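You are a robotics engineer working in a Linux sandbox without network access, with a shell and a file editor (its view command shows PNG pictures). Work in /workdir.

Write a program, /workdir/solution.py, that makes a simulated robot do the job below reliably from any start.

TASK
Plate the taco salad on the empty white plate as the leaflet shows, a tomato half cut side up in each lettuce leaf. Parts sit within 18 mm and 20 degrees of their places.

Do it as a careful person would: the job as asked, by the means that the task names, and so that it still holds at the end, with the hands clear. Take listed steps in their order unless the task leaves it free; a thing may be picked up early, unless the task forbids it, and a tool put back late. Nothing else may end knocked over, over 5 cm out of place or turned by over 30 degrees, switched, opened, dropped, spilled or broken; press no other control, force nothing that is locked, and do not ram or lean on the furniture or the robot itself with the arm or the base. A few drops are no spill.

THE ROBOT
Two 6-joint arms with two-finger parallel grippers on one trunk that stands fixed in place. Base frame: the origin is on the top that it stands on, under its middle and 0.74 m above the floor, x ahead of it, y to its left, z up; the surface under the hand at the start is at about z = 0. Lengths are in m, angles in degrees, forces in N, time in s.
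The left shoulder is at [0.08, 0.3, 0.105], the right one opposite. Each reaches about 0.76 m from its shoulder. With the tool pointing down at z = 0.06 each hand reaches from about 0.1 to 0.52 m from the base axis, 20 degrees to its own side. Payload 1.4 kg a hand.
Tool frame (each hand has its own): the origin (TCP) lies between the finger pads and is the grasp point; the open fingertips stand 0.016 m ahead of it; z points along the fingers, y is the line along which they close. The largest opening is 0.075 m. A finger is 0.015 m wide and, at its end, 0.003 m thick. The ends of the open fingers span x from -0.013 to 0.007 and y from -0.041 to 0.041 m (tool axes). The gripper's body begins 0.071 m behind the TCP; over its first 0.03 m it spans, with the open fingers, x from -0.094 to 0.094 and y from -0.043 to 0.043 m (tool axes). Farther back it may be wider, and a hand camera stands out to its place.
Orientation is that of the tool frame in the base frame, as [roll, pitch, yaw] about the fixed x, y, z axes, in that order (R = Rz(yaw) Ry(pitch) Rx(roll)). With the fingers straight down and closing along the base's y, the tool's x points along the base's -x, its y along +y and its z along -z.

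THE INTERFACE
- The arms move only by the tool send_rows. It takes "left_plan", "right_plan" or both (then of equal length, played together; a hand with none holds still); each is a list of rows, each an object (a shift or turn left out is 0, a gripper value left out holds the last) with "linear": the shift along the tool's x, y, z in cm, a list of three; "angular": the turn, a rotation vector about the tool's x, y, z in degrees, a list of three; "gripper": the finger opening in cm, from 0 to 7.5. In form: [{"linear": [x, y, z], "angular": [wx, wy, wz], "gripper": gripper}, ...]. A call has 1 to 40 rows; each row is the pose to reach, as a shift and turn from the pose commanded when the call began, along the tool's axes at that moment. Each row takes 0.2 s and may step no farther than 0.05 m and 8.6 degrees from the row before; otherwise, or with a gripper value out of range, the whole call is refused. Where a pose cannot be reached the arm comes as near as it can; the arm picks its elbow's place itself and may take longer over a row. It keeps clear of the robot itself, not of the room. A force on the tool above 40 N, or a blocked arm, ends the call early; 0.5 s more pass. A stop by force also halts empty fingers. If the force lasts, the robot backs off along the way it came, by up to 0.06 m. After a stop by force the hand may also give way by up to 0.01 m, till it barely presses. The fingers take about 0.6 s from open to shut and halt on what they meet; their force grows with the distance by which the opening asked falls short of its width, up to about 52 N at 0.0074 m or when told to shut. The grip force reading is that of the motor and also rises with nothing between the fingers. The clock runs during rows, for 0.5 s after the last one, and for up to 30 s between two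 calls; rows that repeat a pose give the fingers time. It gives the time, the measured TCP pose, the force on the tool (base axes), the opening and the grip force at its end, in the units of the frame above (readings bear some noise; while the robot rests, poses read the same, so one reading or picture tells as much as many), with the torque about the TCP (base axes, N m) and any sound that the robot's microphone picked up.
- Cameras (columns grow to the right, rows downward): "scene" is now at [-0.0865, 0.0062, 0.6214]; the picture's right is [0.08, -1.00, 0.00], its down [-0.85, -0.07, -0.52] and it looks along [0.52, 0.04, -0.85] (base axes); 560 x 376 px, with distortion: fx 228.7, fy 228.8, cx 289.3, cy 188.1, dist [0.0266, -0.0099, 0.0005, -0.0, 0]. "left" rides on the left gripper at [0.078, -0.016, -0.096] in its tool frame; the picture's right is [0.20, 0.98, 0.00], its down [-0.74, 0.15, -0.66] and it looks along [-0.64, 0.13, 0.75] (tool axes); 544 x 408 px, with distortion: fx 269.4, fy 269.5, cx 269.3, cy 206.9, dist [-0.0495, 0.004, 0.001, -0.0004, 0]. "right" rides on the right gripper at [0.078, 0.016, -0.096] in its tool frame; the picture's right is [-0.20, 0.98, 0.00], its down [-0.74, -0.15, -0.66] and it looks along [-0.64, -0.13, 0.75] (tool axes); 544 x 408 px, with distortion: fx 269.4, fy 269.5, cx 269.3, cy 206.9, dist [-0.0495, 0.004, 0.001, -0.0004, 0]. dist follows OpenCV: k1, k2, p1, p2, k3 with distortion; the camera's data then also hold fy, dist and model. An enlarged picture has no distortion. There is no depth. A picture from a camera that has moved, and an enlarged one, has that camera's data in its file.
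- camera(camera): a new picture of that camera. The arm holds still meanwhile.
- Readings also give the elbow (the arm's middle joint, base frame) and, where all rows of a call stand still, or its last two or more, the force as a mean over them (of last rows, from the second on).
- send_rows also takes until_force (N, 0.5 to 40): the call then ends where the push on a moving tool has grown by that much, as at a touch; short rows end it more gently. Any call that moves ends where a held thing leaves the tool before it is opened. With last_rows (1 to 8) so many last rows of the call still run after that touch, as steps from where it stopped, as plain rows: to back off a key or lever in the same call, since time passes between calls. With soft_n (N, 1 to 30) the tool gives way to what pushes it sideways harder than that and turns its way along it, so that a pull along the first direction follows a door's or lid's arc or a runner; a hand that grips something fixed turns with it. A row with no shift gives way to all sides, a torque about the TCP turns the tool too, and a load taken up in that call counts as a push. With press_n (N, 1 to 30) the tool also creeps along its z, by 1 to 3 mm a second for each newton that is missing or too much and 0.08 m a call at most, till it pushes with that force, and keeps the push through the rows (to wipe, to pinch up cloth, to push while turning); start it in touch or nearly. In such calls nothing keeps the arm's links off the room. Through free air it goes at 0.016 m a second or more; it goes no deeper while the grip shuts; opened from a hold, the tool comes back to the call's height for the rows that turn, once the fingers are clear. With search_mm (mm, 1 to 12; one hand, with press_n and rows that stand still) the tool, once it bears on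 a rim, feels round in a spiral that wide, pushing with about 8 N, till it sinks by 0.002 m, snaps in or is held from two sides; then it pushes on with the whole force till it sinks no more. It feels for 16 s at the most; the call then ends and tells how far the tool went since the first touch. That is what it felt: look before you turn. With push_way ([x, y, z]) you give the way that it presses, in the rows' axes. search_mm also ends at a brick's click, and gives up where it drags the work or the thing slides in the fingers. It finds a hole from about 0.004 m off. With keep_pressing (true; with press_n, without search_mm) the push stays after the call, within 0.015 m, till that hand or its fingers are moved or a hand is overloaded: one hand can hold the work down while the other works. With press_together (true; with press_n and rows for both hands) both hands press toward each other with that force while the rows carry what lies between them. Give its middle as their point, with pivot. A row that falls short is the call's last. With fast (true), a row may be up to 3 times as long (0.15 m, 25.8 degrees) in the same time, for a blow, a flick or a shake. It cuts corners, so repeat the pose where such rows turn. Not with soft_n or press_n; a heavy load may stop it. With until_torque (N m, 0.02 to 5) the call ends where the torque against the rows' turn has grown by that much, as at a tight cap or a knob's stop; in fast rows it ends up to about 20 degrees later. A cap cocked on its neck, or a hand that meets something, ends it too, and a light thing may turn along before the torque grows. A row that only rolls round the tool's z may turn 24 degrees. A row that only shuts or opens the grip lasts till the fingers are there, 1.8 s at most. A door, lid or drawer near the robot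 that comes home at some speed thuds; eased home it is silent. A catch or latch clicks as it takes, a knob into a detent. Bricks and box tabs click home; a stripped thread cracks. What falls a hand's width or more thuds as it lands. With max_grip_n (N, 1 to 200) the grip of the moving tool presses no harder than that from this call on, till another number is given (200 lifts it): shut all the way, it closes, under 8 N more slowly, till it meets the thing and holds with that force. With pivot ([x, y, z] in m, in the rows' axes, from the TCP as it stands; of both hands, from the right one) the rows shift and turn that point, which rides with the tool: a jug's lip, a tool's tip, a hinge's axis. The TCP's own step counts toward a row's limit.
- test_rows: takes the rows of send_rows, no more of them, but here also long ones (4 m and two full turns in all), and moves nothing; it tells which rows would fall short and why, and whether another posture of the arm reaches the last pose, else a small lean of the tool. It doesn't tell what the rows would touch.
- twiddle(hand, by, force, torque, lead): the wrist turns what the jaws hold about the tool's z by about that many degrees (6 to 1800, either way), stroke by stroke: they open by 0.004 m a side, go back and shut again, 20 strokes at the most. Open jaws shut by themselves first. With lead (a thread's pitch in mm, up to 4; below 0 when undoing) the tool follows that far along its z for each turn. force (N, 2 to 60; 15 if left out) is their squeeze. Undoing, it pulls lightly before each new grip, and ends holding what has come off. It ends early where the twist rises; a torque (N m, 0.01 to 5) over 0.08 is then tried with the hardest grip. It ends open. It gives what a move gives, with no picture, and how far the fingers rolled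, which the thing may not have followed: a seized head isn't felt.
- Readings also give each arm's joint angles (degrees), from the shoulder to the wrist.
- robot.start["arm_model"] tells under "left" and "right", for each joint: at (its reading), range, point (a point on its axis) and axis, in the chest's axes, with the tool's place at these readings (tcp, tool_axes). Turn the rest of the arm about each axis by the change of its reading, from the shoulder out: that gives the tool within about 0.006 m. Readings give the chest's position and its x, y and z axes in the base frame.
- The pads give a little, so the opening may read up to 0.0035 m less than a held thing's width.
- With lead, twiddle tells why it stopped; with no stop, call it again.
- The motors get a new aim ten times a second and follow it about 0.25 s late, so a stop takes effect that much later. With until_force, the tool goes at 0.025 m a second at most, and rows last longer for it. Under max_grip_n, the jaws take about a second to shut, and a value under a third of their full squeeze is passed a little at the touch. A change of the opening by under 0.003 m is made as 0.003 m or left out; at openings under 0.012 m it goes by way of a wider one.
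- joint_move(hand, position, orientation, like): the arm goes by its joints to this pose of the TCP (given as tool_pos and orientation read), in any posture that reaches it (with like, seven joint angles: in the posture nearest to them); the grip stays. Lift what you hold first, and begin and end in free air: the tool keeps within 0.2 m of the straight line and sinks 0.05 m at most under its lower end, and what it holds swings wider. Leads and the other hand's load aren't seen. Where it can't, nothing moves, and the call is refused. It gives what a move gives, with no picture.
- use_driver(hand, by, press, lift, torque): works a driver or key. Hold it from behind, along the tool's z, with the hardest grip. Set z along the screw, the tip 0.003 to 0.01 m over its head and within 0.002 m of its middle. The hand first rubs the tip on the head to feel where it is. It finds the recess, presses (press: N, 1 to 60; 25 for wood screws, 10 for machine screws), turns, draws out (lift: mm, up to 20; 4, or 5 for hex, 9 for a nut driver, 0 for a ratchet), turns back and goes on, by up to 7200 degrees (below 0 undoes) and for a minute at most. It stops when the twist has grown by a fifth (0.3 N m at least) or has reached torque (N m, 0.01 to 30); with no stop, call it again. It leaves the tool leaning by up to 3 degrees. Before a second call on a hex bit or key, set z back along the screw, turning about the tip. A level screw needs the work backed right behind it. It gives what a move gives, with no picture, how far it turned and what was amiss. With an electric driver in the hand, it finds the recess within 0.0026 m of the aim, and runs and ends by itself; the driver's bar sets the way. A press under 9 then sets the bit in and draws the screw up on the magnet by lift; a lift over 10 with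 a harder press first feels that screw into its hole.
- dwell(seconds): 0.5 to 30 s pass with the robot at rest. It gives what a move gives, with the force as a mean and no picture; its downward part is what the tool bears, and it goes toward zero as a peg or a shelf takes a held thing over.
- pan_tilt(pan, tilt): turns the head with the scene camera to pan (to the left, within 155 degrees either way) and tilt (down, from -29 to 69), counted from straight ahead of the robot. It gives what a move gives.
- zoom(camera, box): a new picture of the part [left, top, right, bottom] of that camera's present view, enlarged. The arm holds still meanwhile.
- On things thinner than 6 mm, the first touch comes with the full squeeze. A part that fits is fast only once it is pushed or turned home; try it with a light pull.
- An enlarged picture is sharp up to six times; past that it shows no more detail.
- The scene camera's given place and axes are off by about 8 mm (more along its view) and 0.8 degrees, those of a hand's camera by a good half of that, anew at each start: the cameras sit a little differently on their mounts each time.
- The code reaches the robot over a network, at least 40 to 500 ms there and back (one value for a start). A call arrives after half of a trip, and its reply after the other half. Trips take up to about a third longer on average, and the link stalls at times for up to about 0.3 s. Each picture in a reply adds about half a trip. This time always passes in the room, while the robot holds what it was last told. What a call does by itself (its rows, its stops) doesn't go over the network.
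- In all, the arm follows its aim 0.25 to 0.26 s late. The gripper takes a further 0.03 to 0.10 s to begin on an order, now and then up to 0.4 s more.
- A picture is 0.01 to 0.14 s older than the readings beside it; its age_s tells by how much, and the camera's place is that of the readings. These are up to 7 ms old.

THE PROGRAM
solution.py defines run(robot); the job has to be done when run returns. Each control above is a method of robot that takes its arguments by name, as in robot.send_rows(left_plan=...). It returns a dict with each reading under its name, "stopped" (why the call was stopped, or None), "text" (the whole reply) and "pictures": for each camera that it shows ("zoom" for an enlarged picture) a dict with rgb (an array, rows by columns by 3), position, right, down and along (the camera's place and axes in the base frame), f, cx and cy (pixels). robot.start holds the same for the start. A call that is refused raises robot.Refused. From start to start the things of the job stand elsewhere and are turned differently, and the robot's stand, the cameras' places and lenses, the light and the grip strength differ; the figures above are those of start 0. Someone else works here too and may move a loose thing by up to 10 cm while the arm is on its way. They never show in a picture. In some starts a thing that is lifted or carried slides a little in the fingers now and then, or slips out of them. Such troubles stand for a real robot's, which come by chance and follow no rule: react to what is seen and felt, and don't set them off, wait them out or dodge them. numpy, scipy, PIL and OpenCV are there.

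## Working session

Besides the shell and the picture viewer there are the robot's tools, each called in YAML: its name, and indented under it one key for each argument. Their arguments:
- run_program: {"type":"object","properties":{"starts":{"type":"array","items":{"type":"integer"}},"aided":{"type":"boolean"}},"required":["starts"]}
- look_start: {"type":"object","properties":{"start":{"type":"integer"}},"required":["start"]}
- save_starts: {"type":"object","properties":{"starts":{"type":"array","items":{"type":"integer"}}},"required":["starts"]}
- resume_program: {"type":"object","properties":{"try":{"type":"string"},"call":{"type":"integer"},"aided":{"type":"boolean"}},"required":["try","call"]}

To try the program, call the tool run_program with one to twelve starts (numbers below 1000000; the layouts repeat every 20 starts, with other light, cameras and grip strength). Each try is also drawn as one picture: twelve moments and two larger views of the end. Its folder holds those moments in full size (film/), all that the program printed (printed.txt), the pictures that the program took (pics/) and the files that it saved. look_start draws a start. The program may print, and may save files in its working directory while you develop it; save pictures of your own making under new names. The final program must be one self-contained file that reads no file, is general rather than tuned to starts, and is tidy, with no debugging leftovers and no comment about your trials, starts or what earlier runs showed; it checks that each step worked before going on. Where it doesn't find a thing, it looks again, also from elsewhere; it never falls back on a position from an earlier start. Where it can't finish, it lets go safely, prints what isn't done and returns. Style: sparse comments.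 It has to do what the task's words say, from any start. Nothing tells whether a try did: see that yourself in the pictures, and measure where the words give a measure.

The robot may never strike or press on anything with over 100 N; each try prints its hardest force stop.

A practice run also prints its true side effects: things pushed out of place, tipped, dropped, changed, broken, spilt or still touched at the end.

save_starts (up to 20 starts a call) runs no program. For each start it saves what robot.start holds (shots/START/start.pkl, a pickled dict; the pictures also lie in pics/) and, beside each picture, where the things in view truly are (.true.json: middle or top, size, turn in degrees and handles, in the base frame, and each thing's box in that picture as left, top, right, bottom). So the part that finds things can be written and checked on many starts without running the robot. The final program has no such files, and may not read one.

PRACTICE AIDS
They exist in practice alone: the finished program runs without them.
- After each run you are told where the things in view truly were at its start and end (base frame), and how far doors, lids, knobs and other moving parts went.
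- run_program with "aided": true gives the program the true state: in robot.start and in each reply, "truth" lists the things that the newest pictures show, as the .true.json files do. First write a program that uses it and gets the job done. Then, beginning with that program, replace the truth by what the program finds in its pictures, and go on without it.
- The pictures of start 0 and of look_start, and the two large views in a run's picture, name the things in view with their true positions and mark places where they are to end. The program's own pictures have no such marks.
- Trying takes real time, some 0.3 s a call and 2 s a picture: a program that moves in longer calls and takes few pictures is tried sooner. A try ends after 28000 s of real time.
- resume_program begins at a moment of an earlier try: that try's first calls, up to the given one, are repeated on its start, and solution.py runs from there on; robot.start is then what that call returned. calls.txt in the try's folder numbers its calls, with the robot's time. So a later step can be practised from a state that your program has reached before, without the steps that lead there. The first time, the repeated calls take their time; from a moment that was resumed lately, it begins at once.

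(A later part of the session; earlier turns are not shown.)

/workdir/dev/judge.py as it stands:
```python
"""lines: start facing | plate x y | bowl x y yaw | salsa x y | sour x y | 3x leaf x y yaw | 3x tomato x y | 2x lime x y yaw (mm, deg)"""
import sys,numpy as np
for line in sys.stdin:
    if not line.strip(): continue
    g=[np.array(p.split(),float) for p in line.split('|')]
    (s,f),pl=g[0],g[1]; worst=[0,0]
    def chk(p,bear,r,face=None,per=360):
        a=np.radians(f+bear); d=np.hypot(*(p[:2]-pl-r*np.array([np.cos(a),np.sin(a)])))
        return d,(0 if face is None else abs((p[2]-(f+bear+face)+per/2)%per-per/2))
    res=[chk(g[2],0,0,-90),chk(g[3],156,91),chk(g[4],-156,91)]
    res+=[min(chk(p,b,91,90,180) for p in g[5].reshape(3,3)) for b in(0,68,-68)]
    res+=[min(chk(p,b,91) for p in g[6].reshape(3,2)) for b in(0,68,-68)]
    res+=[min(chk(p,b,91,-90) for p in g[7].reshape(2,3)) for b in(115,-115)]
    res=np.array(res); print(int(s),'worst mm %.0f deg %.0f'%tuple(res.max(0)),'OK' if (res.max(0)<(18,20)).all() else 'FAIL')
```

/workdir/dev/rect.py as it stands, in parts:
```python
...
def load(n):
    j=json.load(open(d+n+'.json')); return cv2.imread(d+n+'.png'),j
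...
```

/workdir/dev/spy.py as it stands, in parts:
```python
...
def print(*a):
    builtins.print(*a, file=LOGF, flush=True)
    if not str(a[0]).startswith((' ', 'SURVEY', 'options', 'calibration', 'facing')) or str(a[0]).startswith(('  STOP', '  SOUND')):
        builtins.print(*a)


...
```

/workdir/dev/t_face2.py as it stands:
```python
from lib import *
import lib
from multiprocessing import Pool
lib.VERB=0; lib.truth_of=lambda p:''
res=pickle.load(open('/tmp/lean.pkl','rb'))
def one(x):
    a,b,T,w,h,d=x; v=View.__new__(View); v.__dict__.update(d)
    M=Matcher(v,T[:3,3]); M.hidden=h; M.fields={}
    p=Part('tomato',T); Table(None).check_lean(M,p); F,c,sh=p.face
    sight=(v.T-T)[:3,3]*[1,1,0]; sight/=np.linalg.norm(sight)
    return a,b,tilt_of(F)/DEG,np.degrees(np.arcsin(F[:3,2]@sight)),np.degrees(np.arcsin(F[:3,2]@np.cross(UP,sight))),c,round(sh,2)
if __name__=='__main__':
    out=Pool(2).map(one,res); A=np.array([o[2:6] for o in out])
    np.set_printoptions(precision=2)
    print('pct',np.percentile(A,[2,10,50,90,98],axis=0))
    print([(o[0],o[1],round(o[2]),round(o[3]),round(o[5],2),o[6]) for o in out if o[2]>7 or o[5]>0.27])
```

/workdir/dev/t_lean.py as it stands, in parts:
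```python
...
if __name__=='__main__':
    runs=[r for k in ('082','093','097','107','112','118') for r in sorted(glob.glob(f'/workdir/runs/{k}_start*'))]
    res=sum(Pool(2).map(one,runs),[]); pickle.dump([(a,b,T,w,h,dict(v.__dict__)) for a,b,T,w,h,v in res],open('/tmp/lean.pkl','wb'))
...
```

run_program:
  starts: [443,444,446,447,449,450,453,454,455,456,458,467]

```text
start 443: the program ran to its end; ended at 664 s after 432 calls; force stops 0; side effects: none; picture: runs/122_start443/film.png
truly, at the start (base frame, m): serving plate middle [0.344, 0.111, 0.012], turned -89.0 degrees; filled tortilla bowl middle [0.438, 0.355, 0.034], turned -172.0 degrees; salsa pot middle [0.314, 0.37, 0.022], turned -120.0 degrees; sour cream pot middle [0.212, 0.329, 0.02], turned 1.0 degrees; lettuce leaf middle [0.249, -0.151, 0.018], turned -84.0 degrees; vine tomato half middle [0.469, -0.242, 0.015], turned -73.0 degrees; lettuce leaf middle [0.35, -0.14, 0.018], turned -91.0 degrees; vine tomato half middle [0.262, -0.287, 0.015], turned 65.0 degrees; lettuce leaf middle [0.435, -0.107, 0.018], turned -112.0 degrees; vine tomato half middle [0.374, -0.309, 0.015], turned -13.0 degrees; lime wedge middle [0.311, -0.255, 0.019], turned -90.0 degrees; lime wedge middle [0.176, -0.094, 0.012], turned 147.0 degrees; prep board middle [0.35, 0.375, 0.004], turned -90.0 degrees; prep board middle [0.35, -0.195, 0.004], turned -90.0 degrees; plating leaflet middle [0.62, 0.096, 0.133], turned -91.0 degrees; checked tea towel middle [0.367, 0.635, 0.024], its own corners [[0.404, 0.584, 0.001], [0.246, 0.652, 0.001], [0.293, 0.568, 0.001], [0.553, 0.699, 0.001]], 17% lying open
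truly, at the end (base frame, m): serving plate middle [0.344, 0.111, 0.012], turned -89.0 degrees; filled tortilla bowl middle [0.34, 0.109, 0.033], turned -89.0 degrees; salsa pot middle [0.259, 0.148, 0.021], turned 145.0 degrees; sour cream pot middle [0.259, 0.073, 0.021], turned -119.0 degrees; lettuce leaf middle [0.438, 0.108, 0.017], turned 88.0 degrees; vine tomato half middle [0.377, 0.025, 0.017], turned -127.0 degrees; lettuce leaf middle [0.376, 0.197, 0.017], turned -20.0 degrees; vine tomato half middle [0.377, 0.195, 0.017], turned -96.0 degrees; lettuce leaf middle [0.377, 0.024, 0.017], turned -162.0 degrees; vine tomato half middle [0.44, 0.11, 0.017], turned 20.0 degrees; lime wedge middle [0.302, 0.194, 0.018], turned 27.0 degrees; lime wedge middle [0.306, 0.028, 0.018], turned 155.0 degrees; checked tea towel middle [0.367, 0.635, 0.024], its own corners [[0.404, 0.584, 0.001], [0.246, 0.652, 0.001], [0.293, 0.568, 0.001], [0.553, 0.699, 0.001]], 17% lying open
The taco salad is plated.

start 444: the program ran to its end; ended at 1024 s after 518 calls; force stops 0; side effects: none; picture: runs/122_start444/film.png
truly, at the start (base frame, m): serving plate middle [0.36, 0.1, 0.012], turned -90.0 degrees; filled tortilla bowl middle [0.395, 0.419, 0.034], turned 136.0 degrees; salsa pot middle [0.185, 0.329, 0.015], turned 0.0 degrees; sour cream pot middle [0.266, 0.408, 0.022], turned -33.0 degrees; lettuce leaf middle [0.208, -0.109, 0.014], turned 105.0 degrees; vine tomato half middle [0.384, -0.261, 0.015], turned -121.0 degrees; lettuce leaf middle [0.323, -0.158, 0.018], turned -102.0 degrees; vine tomato half middle [0.291, -0.319, 0.01], turned 32.0 degrees; lettuce leaf middle [0.476, -0.203, 0.018], turned 79.0 degrees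; vine tomato half middle [0.473, -0.295, 0.015], turned 159.0 degrees; lime wedge middle [0.311, -0.255, 0.019], turned -90.0 degrees; lime wedge middle [0.256, -0.255, 0.019], turned -84.0 degrees; prep board middle [0.377, 0.362, 0.004], turned -89.0 degrees; prep board middle [0.35, -0.195, 0.004], turned -90.0 degrees; plating leaflet middle [0.625, 0.1, 0.133], turned -90.0 degrees; checked tea towel middle [0.367, 0.635, 0.024], its own corners [[0.404, 0.584, 0.001], [0.246, 0.652, 0.001], [0.293, 0.568, 0.001], [0.553, 0.699, 0.001]], 17% lying open
truly, at the end (base frame, m): serving plate middle [0.36, 0.1, 0.012], turned -90.0 degrees; filled tortilla bowl middle [0.36, 0.1, 0.033], turned -90.0 degrees; salsa pot middle [0.277, 0.136, 0.021], turned -127.0 degrees; sour cream pot middle [0.278, 0.061, 0.021], turned 152.0 degrees; lettuce leaf middle [0.455, 0.1, 0.017], turned -91.0 degrees; vine tomato half middle [0.393, 0.016, 0.017], turned -86.0 degrees; lettuce leaf middle [0.396, 0.017, 0.017], turned -157.0 degrees; vine tomato half middle [0.454, 0.101, 0.017], turned 138.0 degrees; lettuce leaf middle [0.397, 0.189, 0.017], turned 159.0 degrees; vine tomato half middle [0.397, 0.189, 0.017], turned -139.0 degrees; lime wedge middle [0.321, 0.018, 0.018], turned 155.0 degrees; lime wedge middle [0.321, 0.184, 0.018], turned 27.0 degrees; checked tea towel middle [0.367, 0.635, 0.024], its own corners [[0.404, 0.584, 0.001], [0.246, 0.652, 0.001], [0.293, 0.568, 0.001], [0.553, 0.699, 0.001]], 17% lying open
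The taco salad is plated.

start 446: the program ran to its end; ended at 912 s after 559 calls; force stops 0; side effects: none; picture: runs/122_start446/film.png
truly, at the start (base frame, m): serving plate middle [0.36, 0.15, 0.012], turned -90.0 degrees; filled tortilla bowl middle [0.431, 0.492, 0.034], turned 15.0 degrees; salsa pot middle [0.187, 0.357, 0.015], turned -104.0 degrees; sour cream pot middle [0.165, 0.431, 0.015], turned -22.0 degrees; lettuce leaf middle [0.225, -0.055, 0.018], turned 177.0 degrees; vine tomato half middle [0.358, -0.248, 0.015], turned 103.0 degrees; lettuce leaf middle [0.27, -0.129, 0.018], turned -17.0 degrees; vine tomato half middle [0.477, -0.241, 0.015], turned 153.0 degrees; lettuce leaf middle [0.438, -0.052, 0.018], turned -150.0 degrees; vine tomato half middle [0.459, -0.169, 0.015], turned -116.0 degrees; lime wedge middle [0.311, -0.205, 0.019], turned -90.0 degrees; lime wedge middle [0.256, -0.205, 0.019], turned -84.0 degrees; prep board middle [0.372, 0.444, 0.004], turned -86.0 degrees; prep board middle [0.35, -0.145, 0.004], turned -90.0 degrees; plating leaflet middle [0.623, 0.144, 0.133], turned -90.0 degrees; checked tea towel middle [0.367, 0.685, 0.024], its own corners [[0.404, 0.634, 0.001], [0.246, 0.702, 0.001], [0.293, 0.618, 0.001], [0.553, 0.749, 0.001]], 17% lying open
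truly, at the end (base frame, m): serving plate middle [0.36, 0.15, 0.012], turned -90.0 degrees; filled tortilla bowl middle [0.362, 0.147, 0.033], turned -88.0 degrees; salsa pot middle [0.276, 0.186, 0.021], turned -84.0 degrees; sour cream pot middle [0.277, 0.113, 0.021], turned 166.0 degrees; lettuce leaf middle [0.395, 0.064, 0.017], turned -158.0 degrees; vine tomato half middle [0.455, 0.151, 0.017], turned 125.0 degrees; lettuce leaf middle [0.454, 0.152, 0.017], turned -87.0 degrees; vine tomato half middle [0.393, 0.237, 0.017], turned 160.0 degrees; lettuce leaf middle [0.393, 0.239, 0.017], turned 159.0 degrees; vine tomato half middle [0.394, 0.064, 0.017], turned 168.0 degrees; lime wedge middle [0.325, 0.068, 0.018], turned 156.0 degrees; lime wedge middle [0.318, 0.235, 0.018], turned 24.0 degrees; checked tea towel middle [0.367, 0.685, 0.024], its own corners [[0.404, 0.634, 0.001], [0.246, 0.702, 0.001], [0.293, 0.618, 0.001], [0.553, 0.749, 0.001]], 17% lying open
the bowl slipped; looking again
The taco salad is plated.

start 447: the program ran to its end; ended at 686 s after 432 calls; force stops 0; side effects: none; picture: runs/122_start447/film.png
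truly, at the start (base frame, m): serving plate middle [0.341, 0.055, 0.012], turned -85.0 degrees; filled tortilla bowl middle [0.444, 0.404, 0.034], turned 55.0 degrees; salsa pot middle [0.171, 0.352, 0.015], turned -179.0 degrees; sour cream pot middle [0.246, 0.298, 0.022], turned 31.0 degrees; lettuce leaf middle [0.201, -0.167, 0.014], turned 138.0 degrees; vine tomato half middle [0.488, -0.364, 0.008], turned 77.0 degrees; lettuce leaf middle [0.312, -0.183, 0.018], turned 140.0 degrees; vine tomato half middle [0.378, -0.326, 0.015], turned 93.0 degrees; lettuce leaf middle [0.474, -0.245, 0.018], turned -156.0 degrees; vine tomato half middle [0.367, -0.273, 0.015], turned -90.0 degrees; lime wedge middle [0.313, -0.303, 0.019], turned -90.0 degrees; lime wedge middle [0.258, -0.303, 0.019], turned -84.0 degrees; prep board middle [0.36, 0.329, 0.004], turned -91.0 degrees; prep board middle [0.351, -0.243, 0.004], turned -90.0 degrees; checked tea towel middle [0.367, 0.585, 0.024], its own corners [[0.404, 0.534, 0.001], [0.246, 0.602, 0.001], [0.293, 0.518, 0.001], [0.553, 0.649, 0.001]], 17% lying open; plating leaflet middle [0.627, 0.04, 0.133], turned -93.0 degrees
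truly, at the end (base frame, m): serving plate middle [0.341, 0.055, 0.012], turned -85.0 degrees; filled tortilla bowl middle [0.339, 0.058, 0.033], turned -89.0 degrees; salsa pot middle [0.258, 0.091, 0.021], turned 21.0 degrees; sour cream pot middle [0.257, 0.015, 0.021], turned -147.0 degrees; lettuce leaf middle [0.438, 0.057, 0.017], turned 90.0 degrees; vine tomato half middle [0.377, 0.145, 0.017], turned 116.0 degrees; lettuce leaf middle [0.383, -0.028, 0.017], turned 23.0 degrees; vine tomato half middle [0.442, 0.06, 0.018], turned -156.0 degrees; lettuce leaf middle [0.376, 0.142, 0.017], turned -21.0 degrees; vine tomato half middle [0.381, -0.027, 0.017], turned -81.0 degrees; lime wedge middle [0.305, 0.137, 0.018], turned 26.0 degrees; lime wedge middle [0.305, -0.026, 0.018], turned 155.0 degrees; checked tea towel middle [0.367, 0.585, 0.024], its own corners [[0.404, 0.534, 0.001], [0.246, 0.602, 0.001], [0.293, 0.518, 0.001], [0.553, 0.649, 0.001]], 17% lying open
The taco salad is plated.

start 449: the program ran to its end; ended at 898 s after 451 calls; force stops 0; side effects: none; picture: runs/122_start449/film.png
truly, at the start (base frame, m): serving plate middle [0.352, 0.107, 0.012], turned -89.0 degrees; filled tortilla bowl middle [0.386, 0.355, 0.034], turned -163.0 degrees; salsa pot middle [0.203, 0.31, 0.019], turned -92.0 degrees; lettuce leaf middle [0.209, -0.113, 0.015], turned 0.0 degrees; vine tomato half middle [0.463, -0.256, 0.015], turned -76.0 degrees; lettuce leaf middle [0.325, -0.114, 0.018], turned 77.0 degrees; vine tomato half middle [0.485, -0.308, 0.01], turned 95.0 degrees; lettuce leaf middle [0.456, -0.152, 0.018], turned 9.0 degrees; vine tomato half middle [0.366, -0.308, 0.015], turned -75.0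 degrees; lime wedge middle [0.311, -0.255, 0.019], turned -90.0 degrees; lime wedge middle [0.256, -0.255, 0.019], turned -84.0 degrees; prep board middle [0.35, 0.375, 0.004], turned -90.0 degrees; prep board middle [0.35, -0.195, 0.004], turned -90.0 degrees; plating leaflet middle [0.629, 0.085, 0.133], turned -88.0 degrees; checked tea towel middle [0.367, 0.635, 0.024], its own corners [[0.404, 0.584, 0.001], [0.246, 0.652, 0.001], [0.293, 0.568, 0.001], [0.553, 0.699, 0.001]], 17% lying open
truly, at the end (base frame, m): serving plate middle [0.352, 0.107, 0.012], turned -89.0 degrees; filled tortilla bowl middle [0.353, 0.101, 0.033], turned -92.0 degrees; salsa pot middle [0.267, 0.141, 0.021], turned 54.0 degrees; sour cream pot middle [0.267, 0.069, 0.021], turned 155.0 degrees; lettuce leaf middle [0.388, 0.194, 0.017], turned 163.0 degrees; vine tomato half middle [0.388, 0.021, 0.017], turned -47.0 degrees; lettuce leaf middle [0.455, 0.109, 0.017], turned -86.0 degrees; vine tomato half middle [0.455, 0.11, 0.017], turned 126.0 degrees; lettuce leaf middle [0.389, 0.022, 0.017], turned 20.0 degrees; vine tomato half middle [0.388, 0.196, 0.017], turned 54.0 degrees; lime wedge middle [0.313, 0.026, 0.018], turned 156.0 degrees; lime wedge middle [0.312, 0.19, 0.018], turned 28.0 degrees; checked tea towel middle [0.367, 0.635, 0.024], its own corners [[0.404, 0.584, 0.001], [0.246, 0.652, 0.001], [0.293, 0.568, 0.001], [0.553, 0.699, 0.001]], 17% lying open
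The taco salad is plated.

start 450: the program ran to its end; ended at 657 s after 430 calls; force stops 0; side effects: none; picture: runs/122_start450/film.png
truly, at the start (base frame, m): serving plate middle [0.36, 0.1, 0.012], turned -90.0 degrees; filled tortilla bowl middle [0.399, 0.455, 0.034], turned 82.0 degrees; salsa pot middle [0.279, 0.343, 0.022], turned 16.0 degrees; sour cream pot middle [0.203, 0.326, 0.015], turned 33.0 degrees; lettuce leaf middle [0.267, -0.14, 0.018], turned -86.0 degrees; vine tomato half middle [0.489, -0.311, 0.008], turned -54.0 degrees; lettuce leaf middle [0.35, -0.14, 0.018], turned -91.0 degrees; vine tomato half middle [0.398, -0.218, 0.015], turned 89.0 degrees; lettuce leaf middle [0.435, -0.114, 0.018], turned -99.0 degrees; vine tomato half middle [0.352, -0.321, 0.01], turned -108.0 degrees; lime wedge middle [0.311, -0.255, 0.019], turned -90.0 degrees; lime wedge middle [0.172, -0.078, 0.012], turned 29.0 degrees; prep board middle [0.353, 0.396, 0.004], turned -79.0 degrees; prep board middle [0.35, -0.195, 0.004], turned -90.0 degrees; plating leaflet middle [0.625, 0.1, 0.133], turned -90.0 degrees; checked tea towel middle [0.367, 0.635, 0.024], its own corners [[0.404, 0.584, 0.001], [0.246, 0.652, 0.001], [0.293, 0.568, 0.001], [0.553, 0.699, 0.001]], 17% lying open
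truly, at the end (base frame, m): serving plate middle [0.36, 0.1, 0.012], turned -90.0 degrees; filled tortilla bowl middle [0.364, 0.101, 0.033], turned -88.0 degrees; salsa pot middle [0.275, 0.137, 0.021], turned -19.0 degrees; sour cream pot middle [0.278, 0.061, 0.021], turned -73.0 degrees; lettuce leaf middle [0.396, 0.188, 0.017], turned -18.0 degrees; vine tomato half middle [0.398, 0.19, 0.017], turned 11.0 degrees; lettuce leaf middle [0.455, 0.098, 0.017], turned -88.0 degrees; vine tomato half middle [0.395, 0.012, 0.017], turned 112.0 degrees; lettuce leaf middle [0.395, 0.014, 0.017], turned -159.0 degrees; vine tomato half middle [0.457, 0.096, 0.017], turned -3.0 degrees; lime wedge middle [0.323, 0.018, 0.018], turned 156.0 degrees; lime wedge middle [0.321, 0.183, 0.018], turned 25.0 degrees; checked tea towel middle [0.367, 0.635, 0.024], its own corners [[0.404, 0.584, 0.001], [0.246, 0.652, 0.001], [0.293, 0.568, 0.001], [0.553, 0.699, 0.001]], 17% lying open; prep board middle [0.353, 0.396, 0.004], turned -79.0 degrees
The taco salad is plated.

start 453: the program ran to its end; ended at 791 s after 494 calls; force stops 0; side effects: none; picture: runs/122_start453/film.png
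truly, at the start (base frame, m): serving plate middle [0.286, 0.154, 0.012], turned -92.0 degrees; filled tortilla bowl middle [0.443, 0.448, 0.033], turned -85.0 degrees; salsa pot middle [0.198, 0.358, 0.022], turned 83.0 degrees; sour cream pot middle [0.262, 0.369, 0.022], turned -84.0 degrees; lettuce leaf middle [0.174, -0.079, 0.018], turned 151.0 degrees; vine tomato half middle [0.414, -0.194, 0.015], turned 105.0 degrees; lettuce leaf middle [0.3, -0.09, 0.018], turned -91.0 degrees; vine tomato half middle [0.404, -0.252, 0.015], turned 6.0 degrees; lettuce leaf middle [0.33, -0.266, 0.016], turned 106.0 degrees; vine tomato half middle [0.315, -0.175, 0.015], turned -90.0 degrees; lime wedge middle [0.261, -0.205, 0.019], turned -90.0 degrees; lime wedge middle [0.206, -0.205, 0.019], turned -84.0 degrees; prep board middle [0.305, 0.418, 0.004], turned -90.0 degrees; prep board middle [0.3, -0.145, 0.004], turned -90.0 degrees; plating leaflet middle [0.565, 0.116, 0.133], turned -93.0 degrees; checked tea towel middle [0.317, 0.685, 0.024], its own corners [[0.354, 0.634, 0.001], [0.196, 0.702, 0.001], [0.243, 0.618, 0.001], [0.503, 0.749, 0.001]], 17% lying open
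truly, at the end (base frame, m): serving plate middle [0.286, 0.154, 0.012], turned -92.0 degrees; filled tortilla bowl middle [0.287, 0.153, 0.033], turned -87.0 degrees; salsa pot middle [0.2, 0.189, 0.021], turned -7.0 degrees; sour cream pot middle [0.203, 0.114, 0.021], turned 82.0 degrees; lettuce leaf middle [0.318, 0.241, 0.017], turned 158.0 degrees; vine tomato half middle [0.381, 0.159, 0.017], turned 40.0 degrees; lettuce leaf middle [0.321, 0.072, 0.017], turned -158.0 degrees; vine tomato half middle [0.321, 0.243, 0.017], turned 165.0 degrees; lettuce leaf middle [0.379, 0.155, 0.017], turned -85.0 degrees; vine tomato half middle [0.32, 0.072, 0.017], turned 20.0 degrees; lime wedge middle [0.249, 0.074, 0.018], turned 157.0 degrees; lime wedge middle [0.243, 0.236, 0.018], turned 28.0 degrees; checked tea towel middle [0.317, 0.685, 0.024], its own corners [[0.354, 0.634, 0.001], [0.196, 0.702, 0.001], [0.243, 0.618, 0.001], [0.503, 0.749, 0.001]], 17% lying open; prep board middle [0.305, 0.418, 0.004], turned -90.0 degrees
the fingers missed the tomato; looking again
The taco salad is plated.

start 454: the program ran to its end; ended at 974 s after 571 calls; force stops 0; side effects: none; picture: runs/122_start454/film.png
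truly, at the start (base frame, m): serving plate middle [0.39, 0.113, 0.012], turned -138.0 degrees; filled tortilla bowl middle [0.66, 0.354, 0.034], turned -158.0 degrees; salsa pot middle [0.406, 0.377, 0.015], turned 48.0 degrees; sour cream pot middle [0.537, 0.289, 0.022], turned -126.0 degrees; lettuce leaf middle [0.169, 0.037, 0.018], turned 164.0 degrees; vine tomato half middle [0.044, -0.144, 0.01], turned -50.0 degrees; lettuce leaf middle [0.194, -0.087, 0.018], turned 135.0 degrees; vine tomato half middle [0.201, -0.277, 0.01], turned -179.0 degrees; lettuce leaf middle [0.296, -0.136, 0.018], turned -23.0 degrees; vine tomato half middle [0.17, -0.134, 0.015], turned -135.0 degrees; lime wedge middle [0.11, -0.117, 0.019], turned -135.0 degrees; lime wedge middle [0.072, -0.078, 0.019], turned -129.0 degrees; prep board middle [0.606, 0.291, 0.004], turned -142.0 degrees; prep board middle [0.18, -0.103, 0.004], turned -135.0 degrees; plating leaflet middle [0.584, -0.093, 0.133], turned -135.0 degrees; checked tea towel middle [0.78, 0.472, 0.024], its own corners [[0.769, 0.411, 0.001], [0.706, 0.57, 0.001], [0.679, 0.478, 0.001], [0.956, 0.386, 0.001]], 17% lying open
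truly, at the end (base frame, m): serving plate middle [0.39, 0.113, 0.012], turned -138.0 degrees; filled tortilla bowl middle [0.391, 0.111, 0.033], turned -133.0 degrees; salsa pot middle [0.354, 0.196, 0.021], turned 94.0 degrees; sour cream pot middle [0.304, 0.144, 0.021], turned 134.0 degrees; lettuce leaf middle [0.475, 0.146, 0.017], turned 113.0 degrees; vine tomato half middle [0.477, 0.149, 0.017], turned 13.0 degrees; lettuce leaf middle [0.458, 0.047, 0.017], turned 44.0 degrees; vine tomato half middle [0.456, 0.047, 0.017], turned -148.0 degrees; lettuce leaf middle [0.351, 0.028, 0.017], turned 157.0 degrees; vine tomato half middle [0.351, 0.026, 0.017], turned -127.0 degrees; lime wedge middle [0.308, 0.082, 0.018], turned 110.0 degrees; lime wedge middle [0.418, 0.197, 0.018], turned -21.0 degrees
the bowl is not where it was; looking again
the bowl is not where it was; looking again
the bowl is not where it was; looking again
the bowl is not where it was; looking again
the bowl is not where it was; looking again
the left arm finds no way with the tomato; looking again
The taco salad is plated.

start 455: the program ran to its end; ended at 813 s after 457 calls; force stops 0; side effects: none; picture: runs/122_start455/film.png
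truly, at the start (base frame, m): serving plate middle [0.36, 0.1, 0.012], turned -90.0 degrees; filled tortilla bowl middle [0.411, 0.341, 0.034], turned -104.0 degrees; salsa pot middle [0.282, 0.414, 0.022], turned 158.0 degrees; lettuce leaf middle [0.204, -0.128, 0.014], turned 42.0 degrees; vine tomato half middle [0.445, -0.225, 0.015], turned -90.0 degrees; lettuce leaf middle [0.311, -0.106, 0.018], turned -51.0 degrees; vine tomato half middle [0.431, -0.317, 0.011], turned 173.0 degrees; lettuce leaf middle [0.463, -0.149, 0.018], turned -28.0 degrees; vine tomato half middle [0.365, -0.225, 0.015], turned -90.0 degrees; lime wedge middle [0.311, -0.255, 0.019], turned -90.0 degrees; lime wedge middle [0.256, -0.255, 0.019], turned -84.0 degrees; prep board middle [0.35, 0.375, 0.004], turned -90.0 degrees; prep board middle [0.35, -0.195, 0.004], turned -90.0 degrees; plating leaflet middle [0.625, 0.1, 0.133], turned -90.0 degrees; checked tea towel middle [0.367, 0.635, 0.024], its own corners [[0.404, 0.584, 0.001], [0.246, 0.652, 0.001], [0.293, 0.568, 0.001], [0.553, 0.699, 0.001]], 17% lying open
truly, at the end (base frame, m): serving plate middle [0.36, 0.1, 0.012], turned -90.0 degrees; filled tortilla bowl middle [0.359, 0.098, 0.033], turned -92.0 degrees; salsa pot middle [0.275, 0.14, 0.021], turned 166.0 degrees; sour cream pot middle [0.277, 0.062, 0.021], turned 85.0 degrees; lettuce leaf middle [0.403, 0.185, 0.017], turned -23.0 degrees; vine tomato half middle [0.461, 0.096, 0.018], turned 2.0 degrees; lettuce leaf middle [0.393, 0.012, 0.017], turned -161.0 degrees; vine tomato half middle [0.404, 0.184, 0.017], turned -36.0 degrees; lettuce leaf middle [0.457, 0.098, 0.017], turned -93.0 degrees; vine tomato half middle [0.394, 0.011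, 0.017], turned -82.0 degrees; lime wedge middle [0.323, 0.018, 0.018], turned 153.0 degrees; lime wedge middle [0.323, 0.183, 0.018], turned 24.0 degrees; checked tea towel middle [0.367, 0.635, 0.024], its own corners [[0.404, 0.584, 0.001], [0.246, 0.652, 0.001], [0.293, 0.568, 0.001], [0.553, 0.699, 0.001]], 17% lying open; prep board middle [0.35, 0.375, 0.004], turned -90.0 degrees
the left arm finds no way with the leaf; looking again
The taco salad is plated.

start 456: the program ran to its end; ended at 641 s after 414 calls; force stops 0; side effects: none; picture: runs/122_start456/film.png
truly, at the start (base frame, m): serving plate middle [0.338, 0.003, 0.012], turned -88.0 degrees; filled tortilla bowl middle [0.459, 0.319, 0.034], turned 67.0 degrees; salsa pot middle [0.169, 0.222, 0.015], turned -171.0 degrees; sour cream pot middle [0.207, 0.32, 0.019], turned 19.0 degrees; lettuce leaf middle [0.274, -0.236, 0.018], turned -90.0 degrees; lettuce leaf middle [0.356, -0.242, 0.018], turned -95.0 degrees; vine tomato half middle [0.366, -0.394, 0.015], turned 15.0 degrees; lettuce leaf middle [0.478, -0.339, 0.018], turned -86.0 degrees; vine tomato half middle [0.458, -0.194, 0.015], turned -156.0 degrees; lime wedge middle [0.309, -0.354, 0.019], turned -94.0 degrees; lime wedge middle [0.175, -0.247, 0.012], turned -87.0 degrees; prep board middle [0.35, 0.275, 0.004], turned -90.0 degrees; prep board middle [0.352, -0.296, 0.004], turned -94.0 degrees; checked tea towel middle [0.367, 0.535, 0.024], its own corners [[0.404, 0.484, 0.001], [0.246, 0.552, 0.001], [0.293, 0.468, 0.001], [0.553, 0.599, 0.001]], 17% lying open; plating leaflet middle [0.627, -0.067, 0.133], turned -88.0 degrees
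truly, at the end (base frame, m): serving plate middle [0.338, 0.003, 0.012], turned -88.0 degrees; filled tortilla bowl middle [0.338, 0.004, 0.033], turned -89.0 degrees; salsa pot middle [0.254, 0.039, 0.021], turned -4.0 degrees; sour cream pot middle [0.252, -0.032, 0.021], turned -90.0 degrees; lettuce leaf middle [0.43, 0.003, 0.017], turned -92.0 degrees; vine tomato half middle [0.374, 0.089, 0.017], turned -24.0 degrees; lettuce leaf middle [0.372, -0.084, 0.017], turned -161.0 degrees; vine tomato half middle [0.43, 0.001, 0.017], turned 28.0 degrees; lettuce leaf middle [0.377, 0.087, 0.017], turned -23.0 degrees; vine tomato half middle [0.371, -0.082, 0.017], turned -136.0 degrees; lime wedge middle [0.304, 0.088, 0.018], turned 22.0 degrees; lime wedge middle [0.295, -0.076, 0.018], turned 154.0 degrees; checked tea towel middle [0.367, 0.535, 0.024], its own corners [[0.404, 0.484, 0.001], [0.246, 0.552, 0.001], [0.293, 0.468, 0.001], [0.553, 0.599, 0.001]], 17% lying open
the lime is not where it was; looking again
The taco salad is plated.

start 458: the program ran to its end; ended at 747 s after 477 calls; force stops 0; side effects: none; picture: runs/122_start458/film.png
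truly, at the start (base frame, m): serving plate middle [0.315, 0.097, 0.012], turned -87.0 degrees; filled tortilla bowl middle [0.363, 0.476, 0.034], turned 88.0 degrees; sour cream pot middle [0.28, 0.325, 0.022], turned 93.0 degrees; lettuce leaf middle [0.21, -0.119, 0.016], turned 5.0 degrees; vine tomato half middle [0.474, -0.252, 0.015], turned -10.0 degrees; lettuce leaf middle [0.35, -0.14, 0.018], turned -91.0 degrees; vine tomato half middle [0.426, -0.257, 0.015], turned -81.0 degrees; lettuce leaf middle [0.458, -0.119, 0.018], turned -134.0 degrees; vine tomato half middle [0.365, -0.225, 0.015], turned -90.0 degrees; lime wedge middle [0.311, -0.255, 0.019], turned -90.0 degrees; lime wedge middle [0.256, -0.255, 0.019], turned -84.0 degrees; prep board middle [0.352, 0.402, 0.004], turned -94.0 degrees; prep board middle [0.35, -0.195, 0.004], turned -90.0 degrees; plating leaflet middle [0.629, 0.113, 0.133], turned -90.0 degrees; checked tea towel middle [0.367, 0.635, 0.024], its own corners [[0.404, 0.584, 0.001], [0.246, 0.652, 0.001], [0.293, 0.568, 0.001], [0.553, 0.699, 0.001]], 17% lying open
truly, at the end (base frame, m): serving plate middle [0.315, 0.097, 0.012], turned -87.0 degrees; filled tortilla bowl middle [0.314, 0.096, 0.033], turned -92.0 degrees; salsa pot middle [0.232, 0.136, 0.021], turned -88.0 degrees; sour cream pot middle [0.23, 0.061, 0.021], turned -140.0 degrees; lettuce leaf middle [0.405, 0.094, 0.017], turned 92.0 degrees; vine tomato half middle [0.352, 0.186, 0.018], turned 43.0 degrees; lettuce leaf middle [0.347, 0.011, 0.017], turned -160.0 degrees; vine tomato half middle [0.405, 0.096, 0.017], turned -69.0 degrees; lettuce leaf middle [0.353, 0.182, 0.017], turned -25.0 degrees; vine tomato half middle [0.346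, 0.012, 0.017], turned -83.0 degrees; lime wedge middle [0.277, 0.186, 0.018], turned 22.0 degrees; lime wedge middle [0.273, 0.013, 0.018], turned 153.0 degrees; checked tea towel middle [0.367, 0.635, 0.024], its own corners [[0.404, 0.584, 0.001], [0.246, 0.652, 0.001], [0.293, 0.568, 0.001], [0.553, 0.699, 0.001]], 17% lying open; prep board middle [0.352, 0.402, 0.004], turned -94.0 degrees
the sour cream slipped; looking again
the salsa slipped; looking again
The taco salad is plated.

start 467: the program ran to its end; ended at 771 s after 430 calls; force stops 0; side effects: none; picture: runs/122_start467/film.png
truly, at the start (base frame, m): serving plate middle [0.341, 0.055, 0.012], turned -85.0 degrees; filled tortilla bowl middle [0.444, 0.404, 0.034], turned 55.0 degrees; salsa pot middle [0.171, 0.352, 0.015], turned -179.0 degrees; sour cream pot middle [0.246, 0.298, 0.022], turned 31.0 degrees; lettuce leaf middle [0.201, -0.167, 0.014], turned 138.0 degrees; vine tomato half middle [0.488, -0.364, 0.008], turned 77.0 degrees; lettuce leaf middle [0.312, -0.183, 0.018], turned 140.0 degrees; vine tomato half middle [0.378, -0.326, 0.015], turned 93.0 degrees; lettuce leaf middle [0.474, -0.245, 0.018], turned -156.0 degrees; vine tomato half middle [0.367, -0.273, 0.015], turned -90.0 degrees; lime wedge middle [0.313, -0.303, 0.019], turned -90.0 degrees; lime wedge middle [0.258, -0.303, 0.019], turned -84.0 degrees; prep board middle [0.36, 0.329, 0.004], turned -91.0 degrees; prep board middle [0.351, -0.243, 0.004], turned -90.0 degrees; checked tea towel middle [0.367, 0.585, 0.024], its own corners [[0.404, 0.534, 0.001], [0.246, 0.602, 0.001], [0.293, 0.518, 0.001], [0.553, 0.649, 0.001]], 17% lying open; plating leaflet middle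 [0.627, 0.04, 0.133], turned -93.0 degrees
truly, at the end (base frame, m): serving plate middle [0.341, 0.055, 0.012], turned -85.0 degrees; filled tortilla bowl middle [0.34, 0.059, 0.033], turned -88.0 degrees; salsa pot middle [0.257, 0.088, 0.021], turned 28.0 degrees; sour cream pot middle [0.259, 0.015, 0.021], turned 134.0 degrees; lettuce leaf middle [0.438, 0.06, 0.017], turned 90.0 degrees; vine tomato half middle [0.378, 0.146, 0.018], turned 119.0 degrees; lettuce leaf middle [0.378, -0.026, 0.017], turned 24.0 degrees; vine tomato half middle [0.442, 0.06, 0.018], turned 168.0 degrees; lettuce leaf middle [0.374, 0.144, 0.017], turned -21.0 degrees; vine tomato half middle [0.376, -0.027, 0.017], turned -87.0 degrees; lime wedge middle [0.305, 0.139, 0.018], turned 27.0 degrees; lime wedge middle [0.305, -0.027, 0.018], turned 156.0 degrees; checked tea towel middle [0.367, 0.585, 0.024], its own corners [[0.404, 0.534, 0.001], [0.246, 0.602, 0.001], [0.293, 0.518, 0.001], [0.553, 0.649, 0.001]], 17% lying open
The taco salad is plated.
```

```bash
cd /workdir/dev; python judge.py <<'EOF'
443 0|344 111|340 109 -89|259 148|259 73|438 108 88 376 197 -20 377 24 -162|377 25 377 195 440 110|302 194 27 306 28 155
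444 0|360 100|360 100 -90|277 136|278 61|455 100 -91 396 17 -157 397 189 159|393 16 454 101 397 189|321 18 155 321 184 27
446 0|360 150|362 147 -88|276 186|277 113|395 64 -158 454 152 -87 393 239 159|455 151 393 237 394 64|325 68 156 318 235 24
447 0|341 55|339 58 -89|258 91|257 15|438 57 90 383 -28 23 376 142 -21|377 145 442 60 381 -27|305 137 26 305 -26 155
449 0|352 107|353 101 -92|267 141|267 69|388 194 163 455 109 -86 389 22 20|388 21 455 110 388 196|313 26 156 312 190 28
450 0|360 100|364 101 -88|275 137|278 61|396 188 -18 455 98 -88 395 14 -159|398 190 395 12 457 96|323 18 156 321 183 25
453 0|286 154|287 153 -87|200 189|203 114|318 241 158 321 72 -158 379 155 -85|381 159 321 243 320 72|249 74 157 243 236 28
454 -45|390 113|391 111 -133|354 196|304 144|475 146 113 458 47 44 351 28 157|477 149 456 47 351 26|308 82 110 418 197 -21
455 0|360 100|359 98 -92|275 140|277 62|403 185 -23 393 12 -161 457 98 -93|461 96 404 184 394 11|323 18 153 323 183 24
456 0|338 3|338 4 -89|254 39|252 -32|430 3 -92 372 -84 -161 377 87 -23|374 89 430 1 371 -82|304 88 22 295 -76 154
458 0|315 97|314 96 -92|232 136|230 61|405 94 92 347 11 -160 353 182 -25|352 186 405 96 346 12|277 186 22 273 13 153
467 0|341 55|340 59 -88|257 88|259 15|438 60 90 378 -26 24 374 144 -21|378 146 442 60 376 -27|305 139 27 305 -27 156
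EOF
sed -i "s/for k in ('082','093','097','107','112','118')/for k in ('122',)/" t_lean.py; python t_lean.py >/dev/null; sed -i 's/o\[2\]>7 or o\[5\]>0.27/o[2]>5 or o[5]>0.3 or o[6]<0.72/' t_face2.py; python t_face2.py
cd ..; python - <<'EOF'
import glob,os
from PIL import Image, ImageDraw
runs=sorted(glob.glob('runs/122_start*'))
W,H=480,325
M=Image.new('RGB',(4*W,3*H))
for i,r in enumerate(runs):
    n=max(int(os.path.basename(f).split('_')[0]) for f in glob.glob(r+'/pics/*_scene.png'))
    im=Image.open(r+'/pics/%03d_zoom.png'%(n+1)).convert('RGB'); im.thumbnail((W,H))
    ImageDraw.Draw(im).text((4,4),r[-3:],fill=(255,255,0))
    M.paste(im,((i%4)*W,(i//4)*H))
M.save('dev/ends_122.png')
EOF
cmp solution.py runs/122_start467/solution.py && echo same
```

```text
443 worst mm 5 deg 4 OK
444 worst mm 5 deg 2 OK
446 worst mm 5 deg 3 OK
447 worst mm 11 deg 1 OK
449 worst mm 12 deg 5 OK
450 worst mm 7 deg 4 OK
453 worst mm 6 deg 5 OK
454 worst mm 5 deg 2 OK
455 worst mm 11 deg 3 OK
456 worst mm 6 deg 3 OK
458 worst mm 7 deg 3 OK
467 worst mm 11 deg 2 OK
pct [[ 0.3  -0.68 -3.53  0.14]
 [ 1.1   0.51 -1.66  0.15]
 [ 2.29  2.25 -0.48  0.17]
 [ 8.67  7.33  0.43  0.23]
 [11.7  10.45  4.15  0.28]]
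[('122_start446', 0, 11, 9, 0.15, 0.7), ('122_start447', 0, 13, 13, 0.18, 0.99), ('122_start455', 0, 8, 8, 0.17, 0.98), ('122_start456', 0, 6, 6, 0.18, 0.71), ('122_start458', 68, 9, 5, 0.26, 1.0), ('122_start467', 0, 9, 9, 0.15, 0.97), ('122_start467', 68, 7, 7, 0.3, 1.0)]
same
```

View /workdir/dev/ends_122.png

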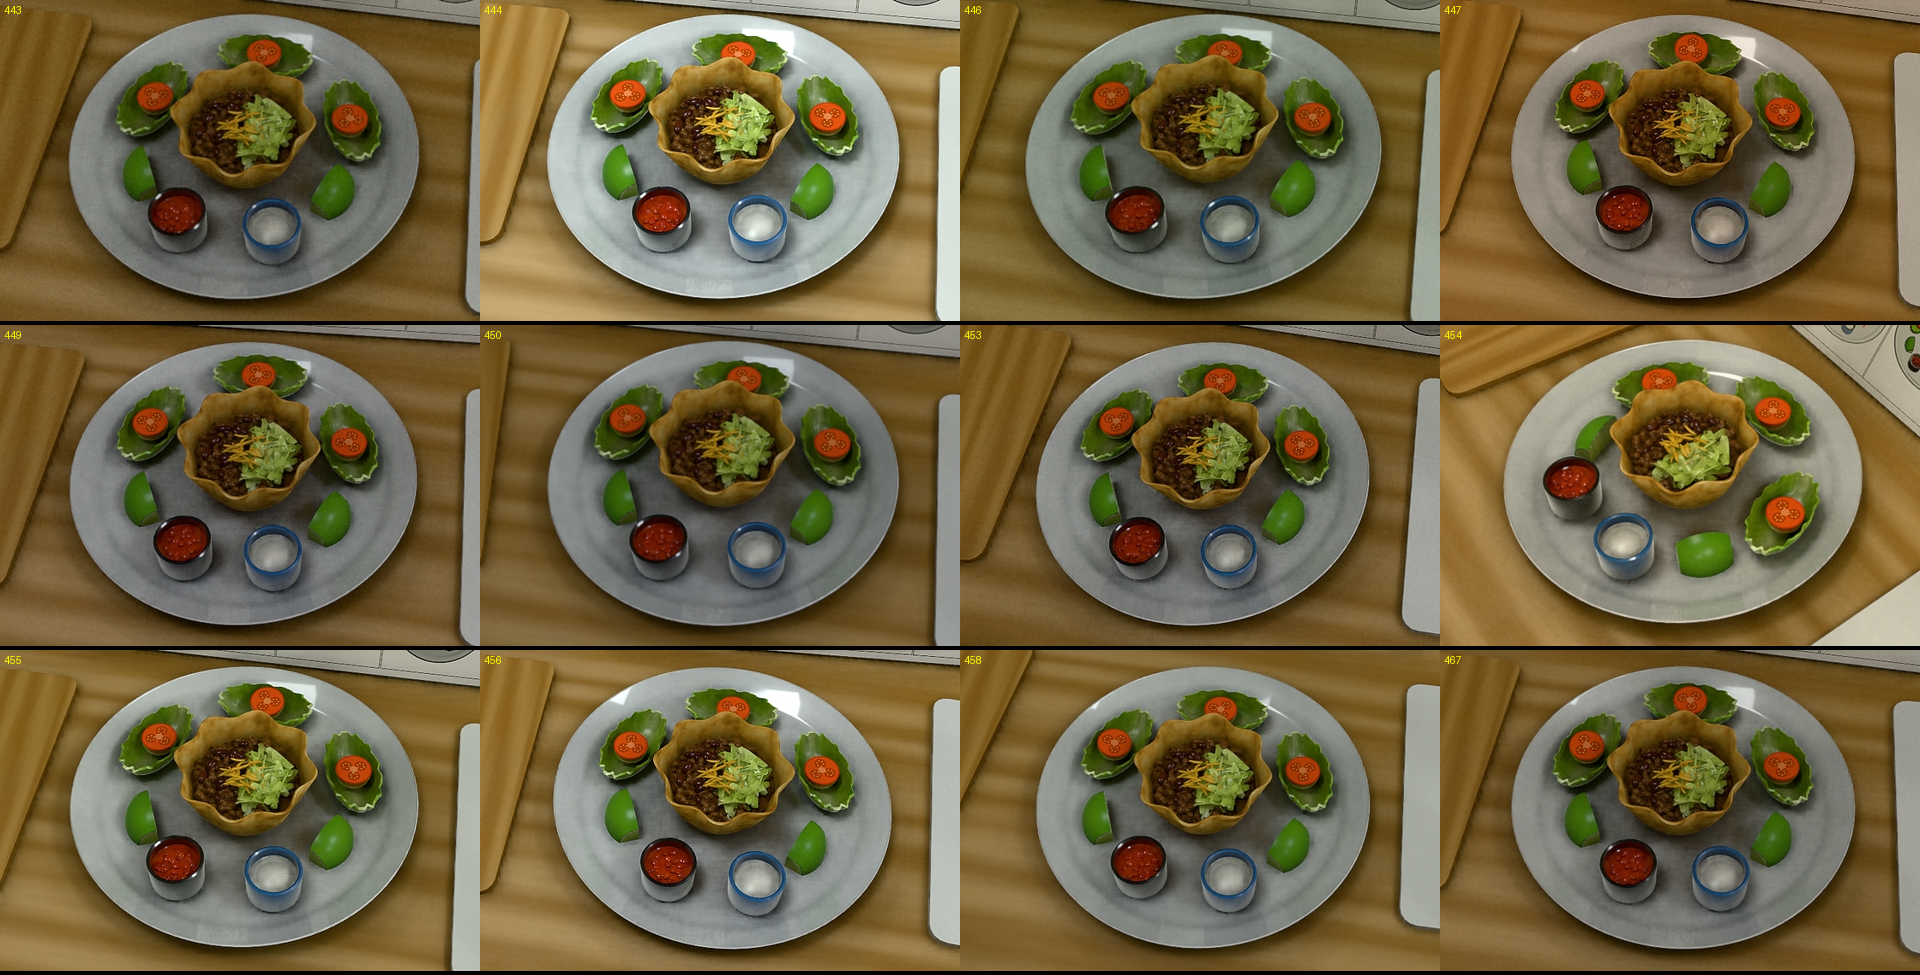

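```bash
cd /workdir; python - <<'EOF'
import glob,os,cv2,numpy as np
r='runs/122_start454/pics/'
fs=sorted(glob.glob(r+'*_left.png'),key=lambda f:int(os.path.basename(f).split('_')[0]))
al=sorted(glob.glob(r+'*.png'),key=lambda f:int(os.path.basename(f).split('_')[0]))
print(' '.join(os.path.basename(f)[:-4] for f in al[:125]))
ims=[]
for f in fs[5:11]:
    i=cv2.resize(cv2.imread(f),(500,375)); cv2.putText(i,os.path.basename(f),(4,16),0,.6,(0,255,255),2); ims.append(i)
cv2.imwrite('/tmp/a.png',np.vstack([np.hstack(ims[:3]),np.hstack(ims[3:6])]))
EOF
```

```text
000_scene 000_left 000_right 006_scene 010_left 014_left 017_left 021_left 024_scene 025_zoom 030_right 034_right 038_right 042_right 046_scene 047_zoom 048_scene 049_scene 050_zoom 051_zoom 052_zoom 053_zoom 054_zoom 055_zoom 056_zoom 058_zoom 059_zoom 060_zoom 061_zoom 062_zoom 063_zoom 065_zoom 066_zoom 067_zoom 072_zoom 075_scene 076_zoom 077_zoom 078_zoom 079_zoom 080_zoom 081_zoom 082_zoom 083_zoom 084_zoom 085_zoom 086_zoom 087_zoom 089_zoom 090_zoom 091_zoom 092_zoom 096_zoom 098_scene 099_zoom 100_zoom 101_zoom 102_zoom 103_zoom 104_zoom 108_zoom 110_scene 111_zoom 112_zoom 113_zoom 114_zoom 115_zoom 116_zoom 120_zoom 124_zoom 126_scene 127_zoom 128_zoom 129_zoom 130_zoom 131_zoom 132_zoom 136_zoom 138_scene 139_zoom 140_zoom 141_zoom 142_zoom 143_zoom 144_zoom 148_zoom 161_left 174_left 177_scene 178_zoom 179_zoom 180_zoom 181_zoom 182_zoom 186_zoom 200_right 210_right 213_scene 214_zoom 215_zoom 216_zoom 217_zoom 218_zoom 223_zoom 235_right 245_right 248_scene 249_zoom 250_zoom 251_zoom 252_zoom 253_zoom 257_zoom 270_left 282_left 284_scene 285_zoom 286_zoom 287_zoom 288_zoom 291_zoom 303_right 313_right 317_scene 318_zoom
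```

View /tmp/a.png

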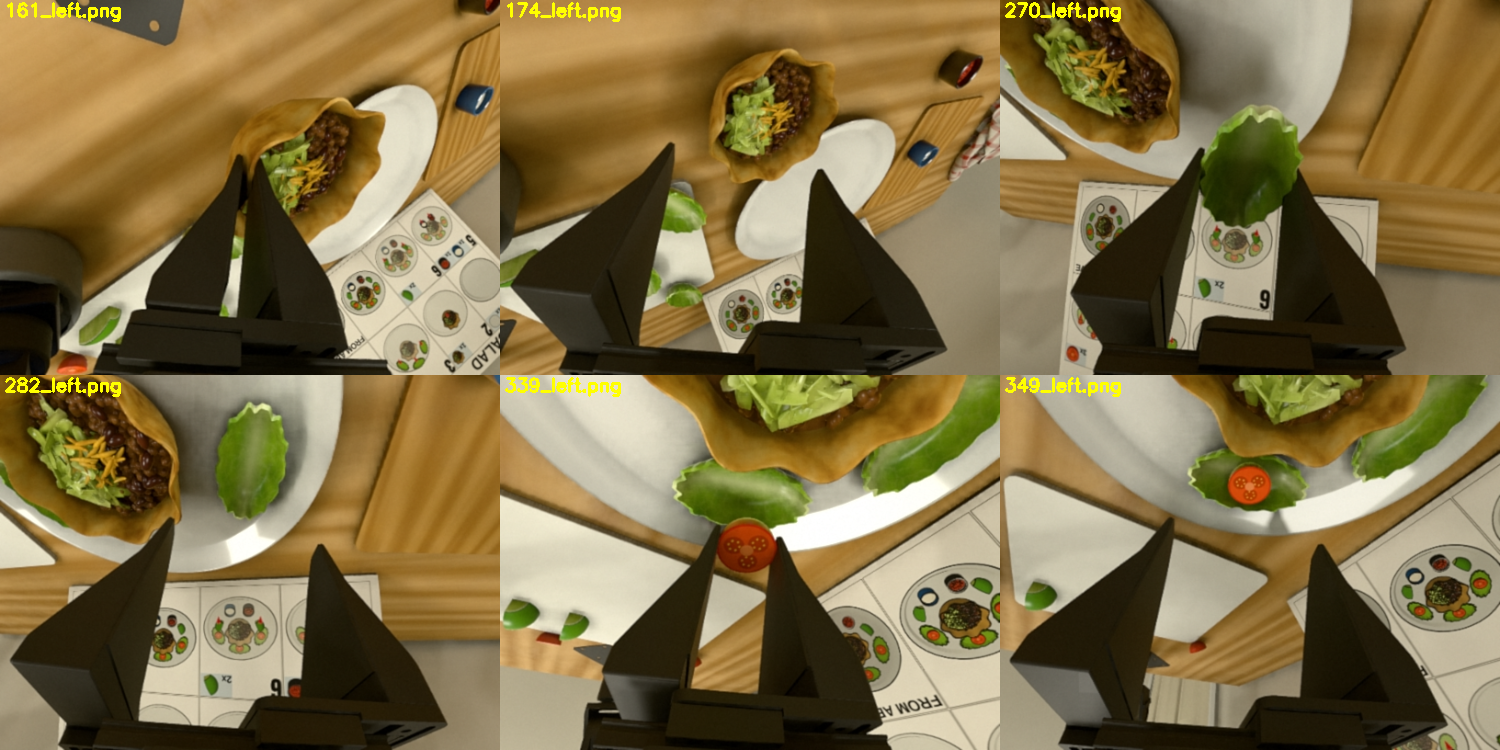

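```bash
cd /workdir; python - <<'EOF'
import cv2,numpy as np,json
r='runs/122_start454/pics/'
ims=[]
for n in '072 096 108 120 124 136 148 078'.split():
    i=cv2.resize(cv2.imread(r+n+'_zoom.png'),(400,300)); cv2.putText(i,n,(4,16),0,.6,(0,255,255),2); ims.append(i)
    J=json.load(open(r+n+'_zoom.json')); print(n,J['position'],J['along'],J['f'])
cv2.imwrite('/tmp/a.png',np.vstack([np.hstack(ims[:4]),np.hstack(ims[4:])]))
EOF
```

```text
072 [0.5507, 0.4579, 0.2029] [0.2857, -0.7724, -0.5673] 467.8
096 [0.5527, 0.2964, 0.2361] [0.2614, 0.5267, -0.8088] 443.5
108 [0.506, 0.3843, 0.1902] [0.7164, -0.477, -0.5091] 470.0
120 [0.5543, 0.2771, 0.2202] [0.2332, 0.6834, -0.6918] 475.2
124 [0.5618, 0.4474, 0.2164] [0.2987, -0.7015, -0.647] 437.2
136 [0.5528, 0.279, 0.2242] [0.2317, 0.679, -0.6966] 481.8
148 [0.5451, 0.4414, 0.2189] [0.3135, -0.6417, -0.6999] 422.0
078 [-0.0815, 0.0109, 0.6274] [0.5821, 0.0808, -0.8091] 1767.9
```

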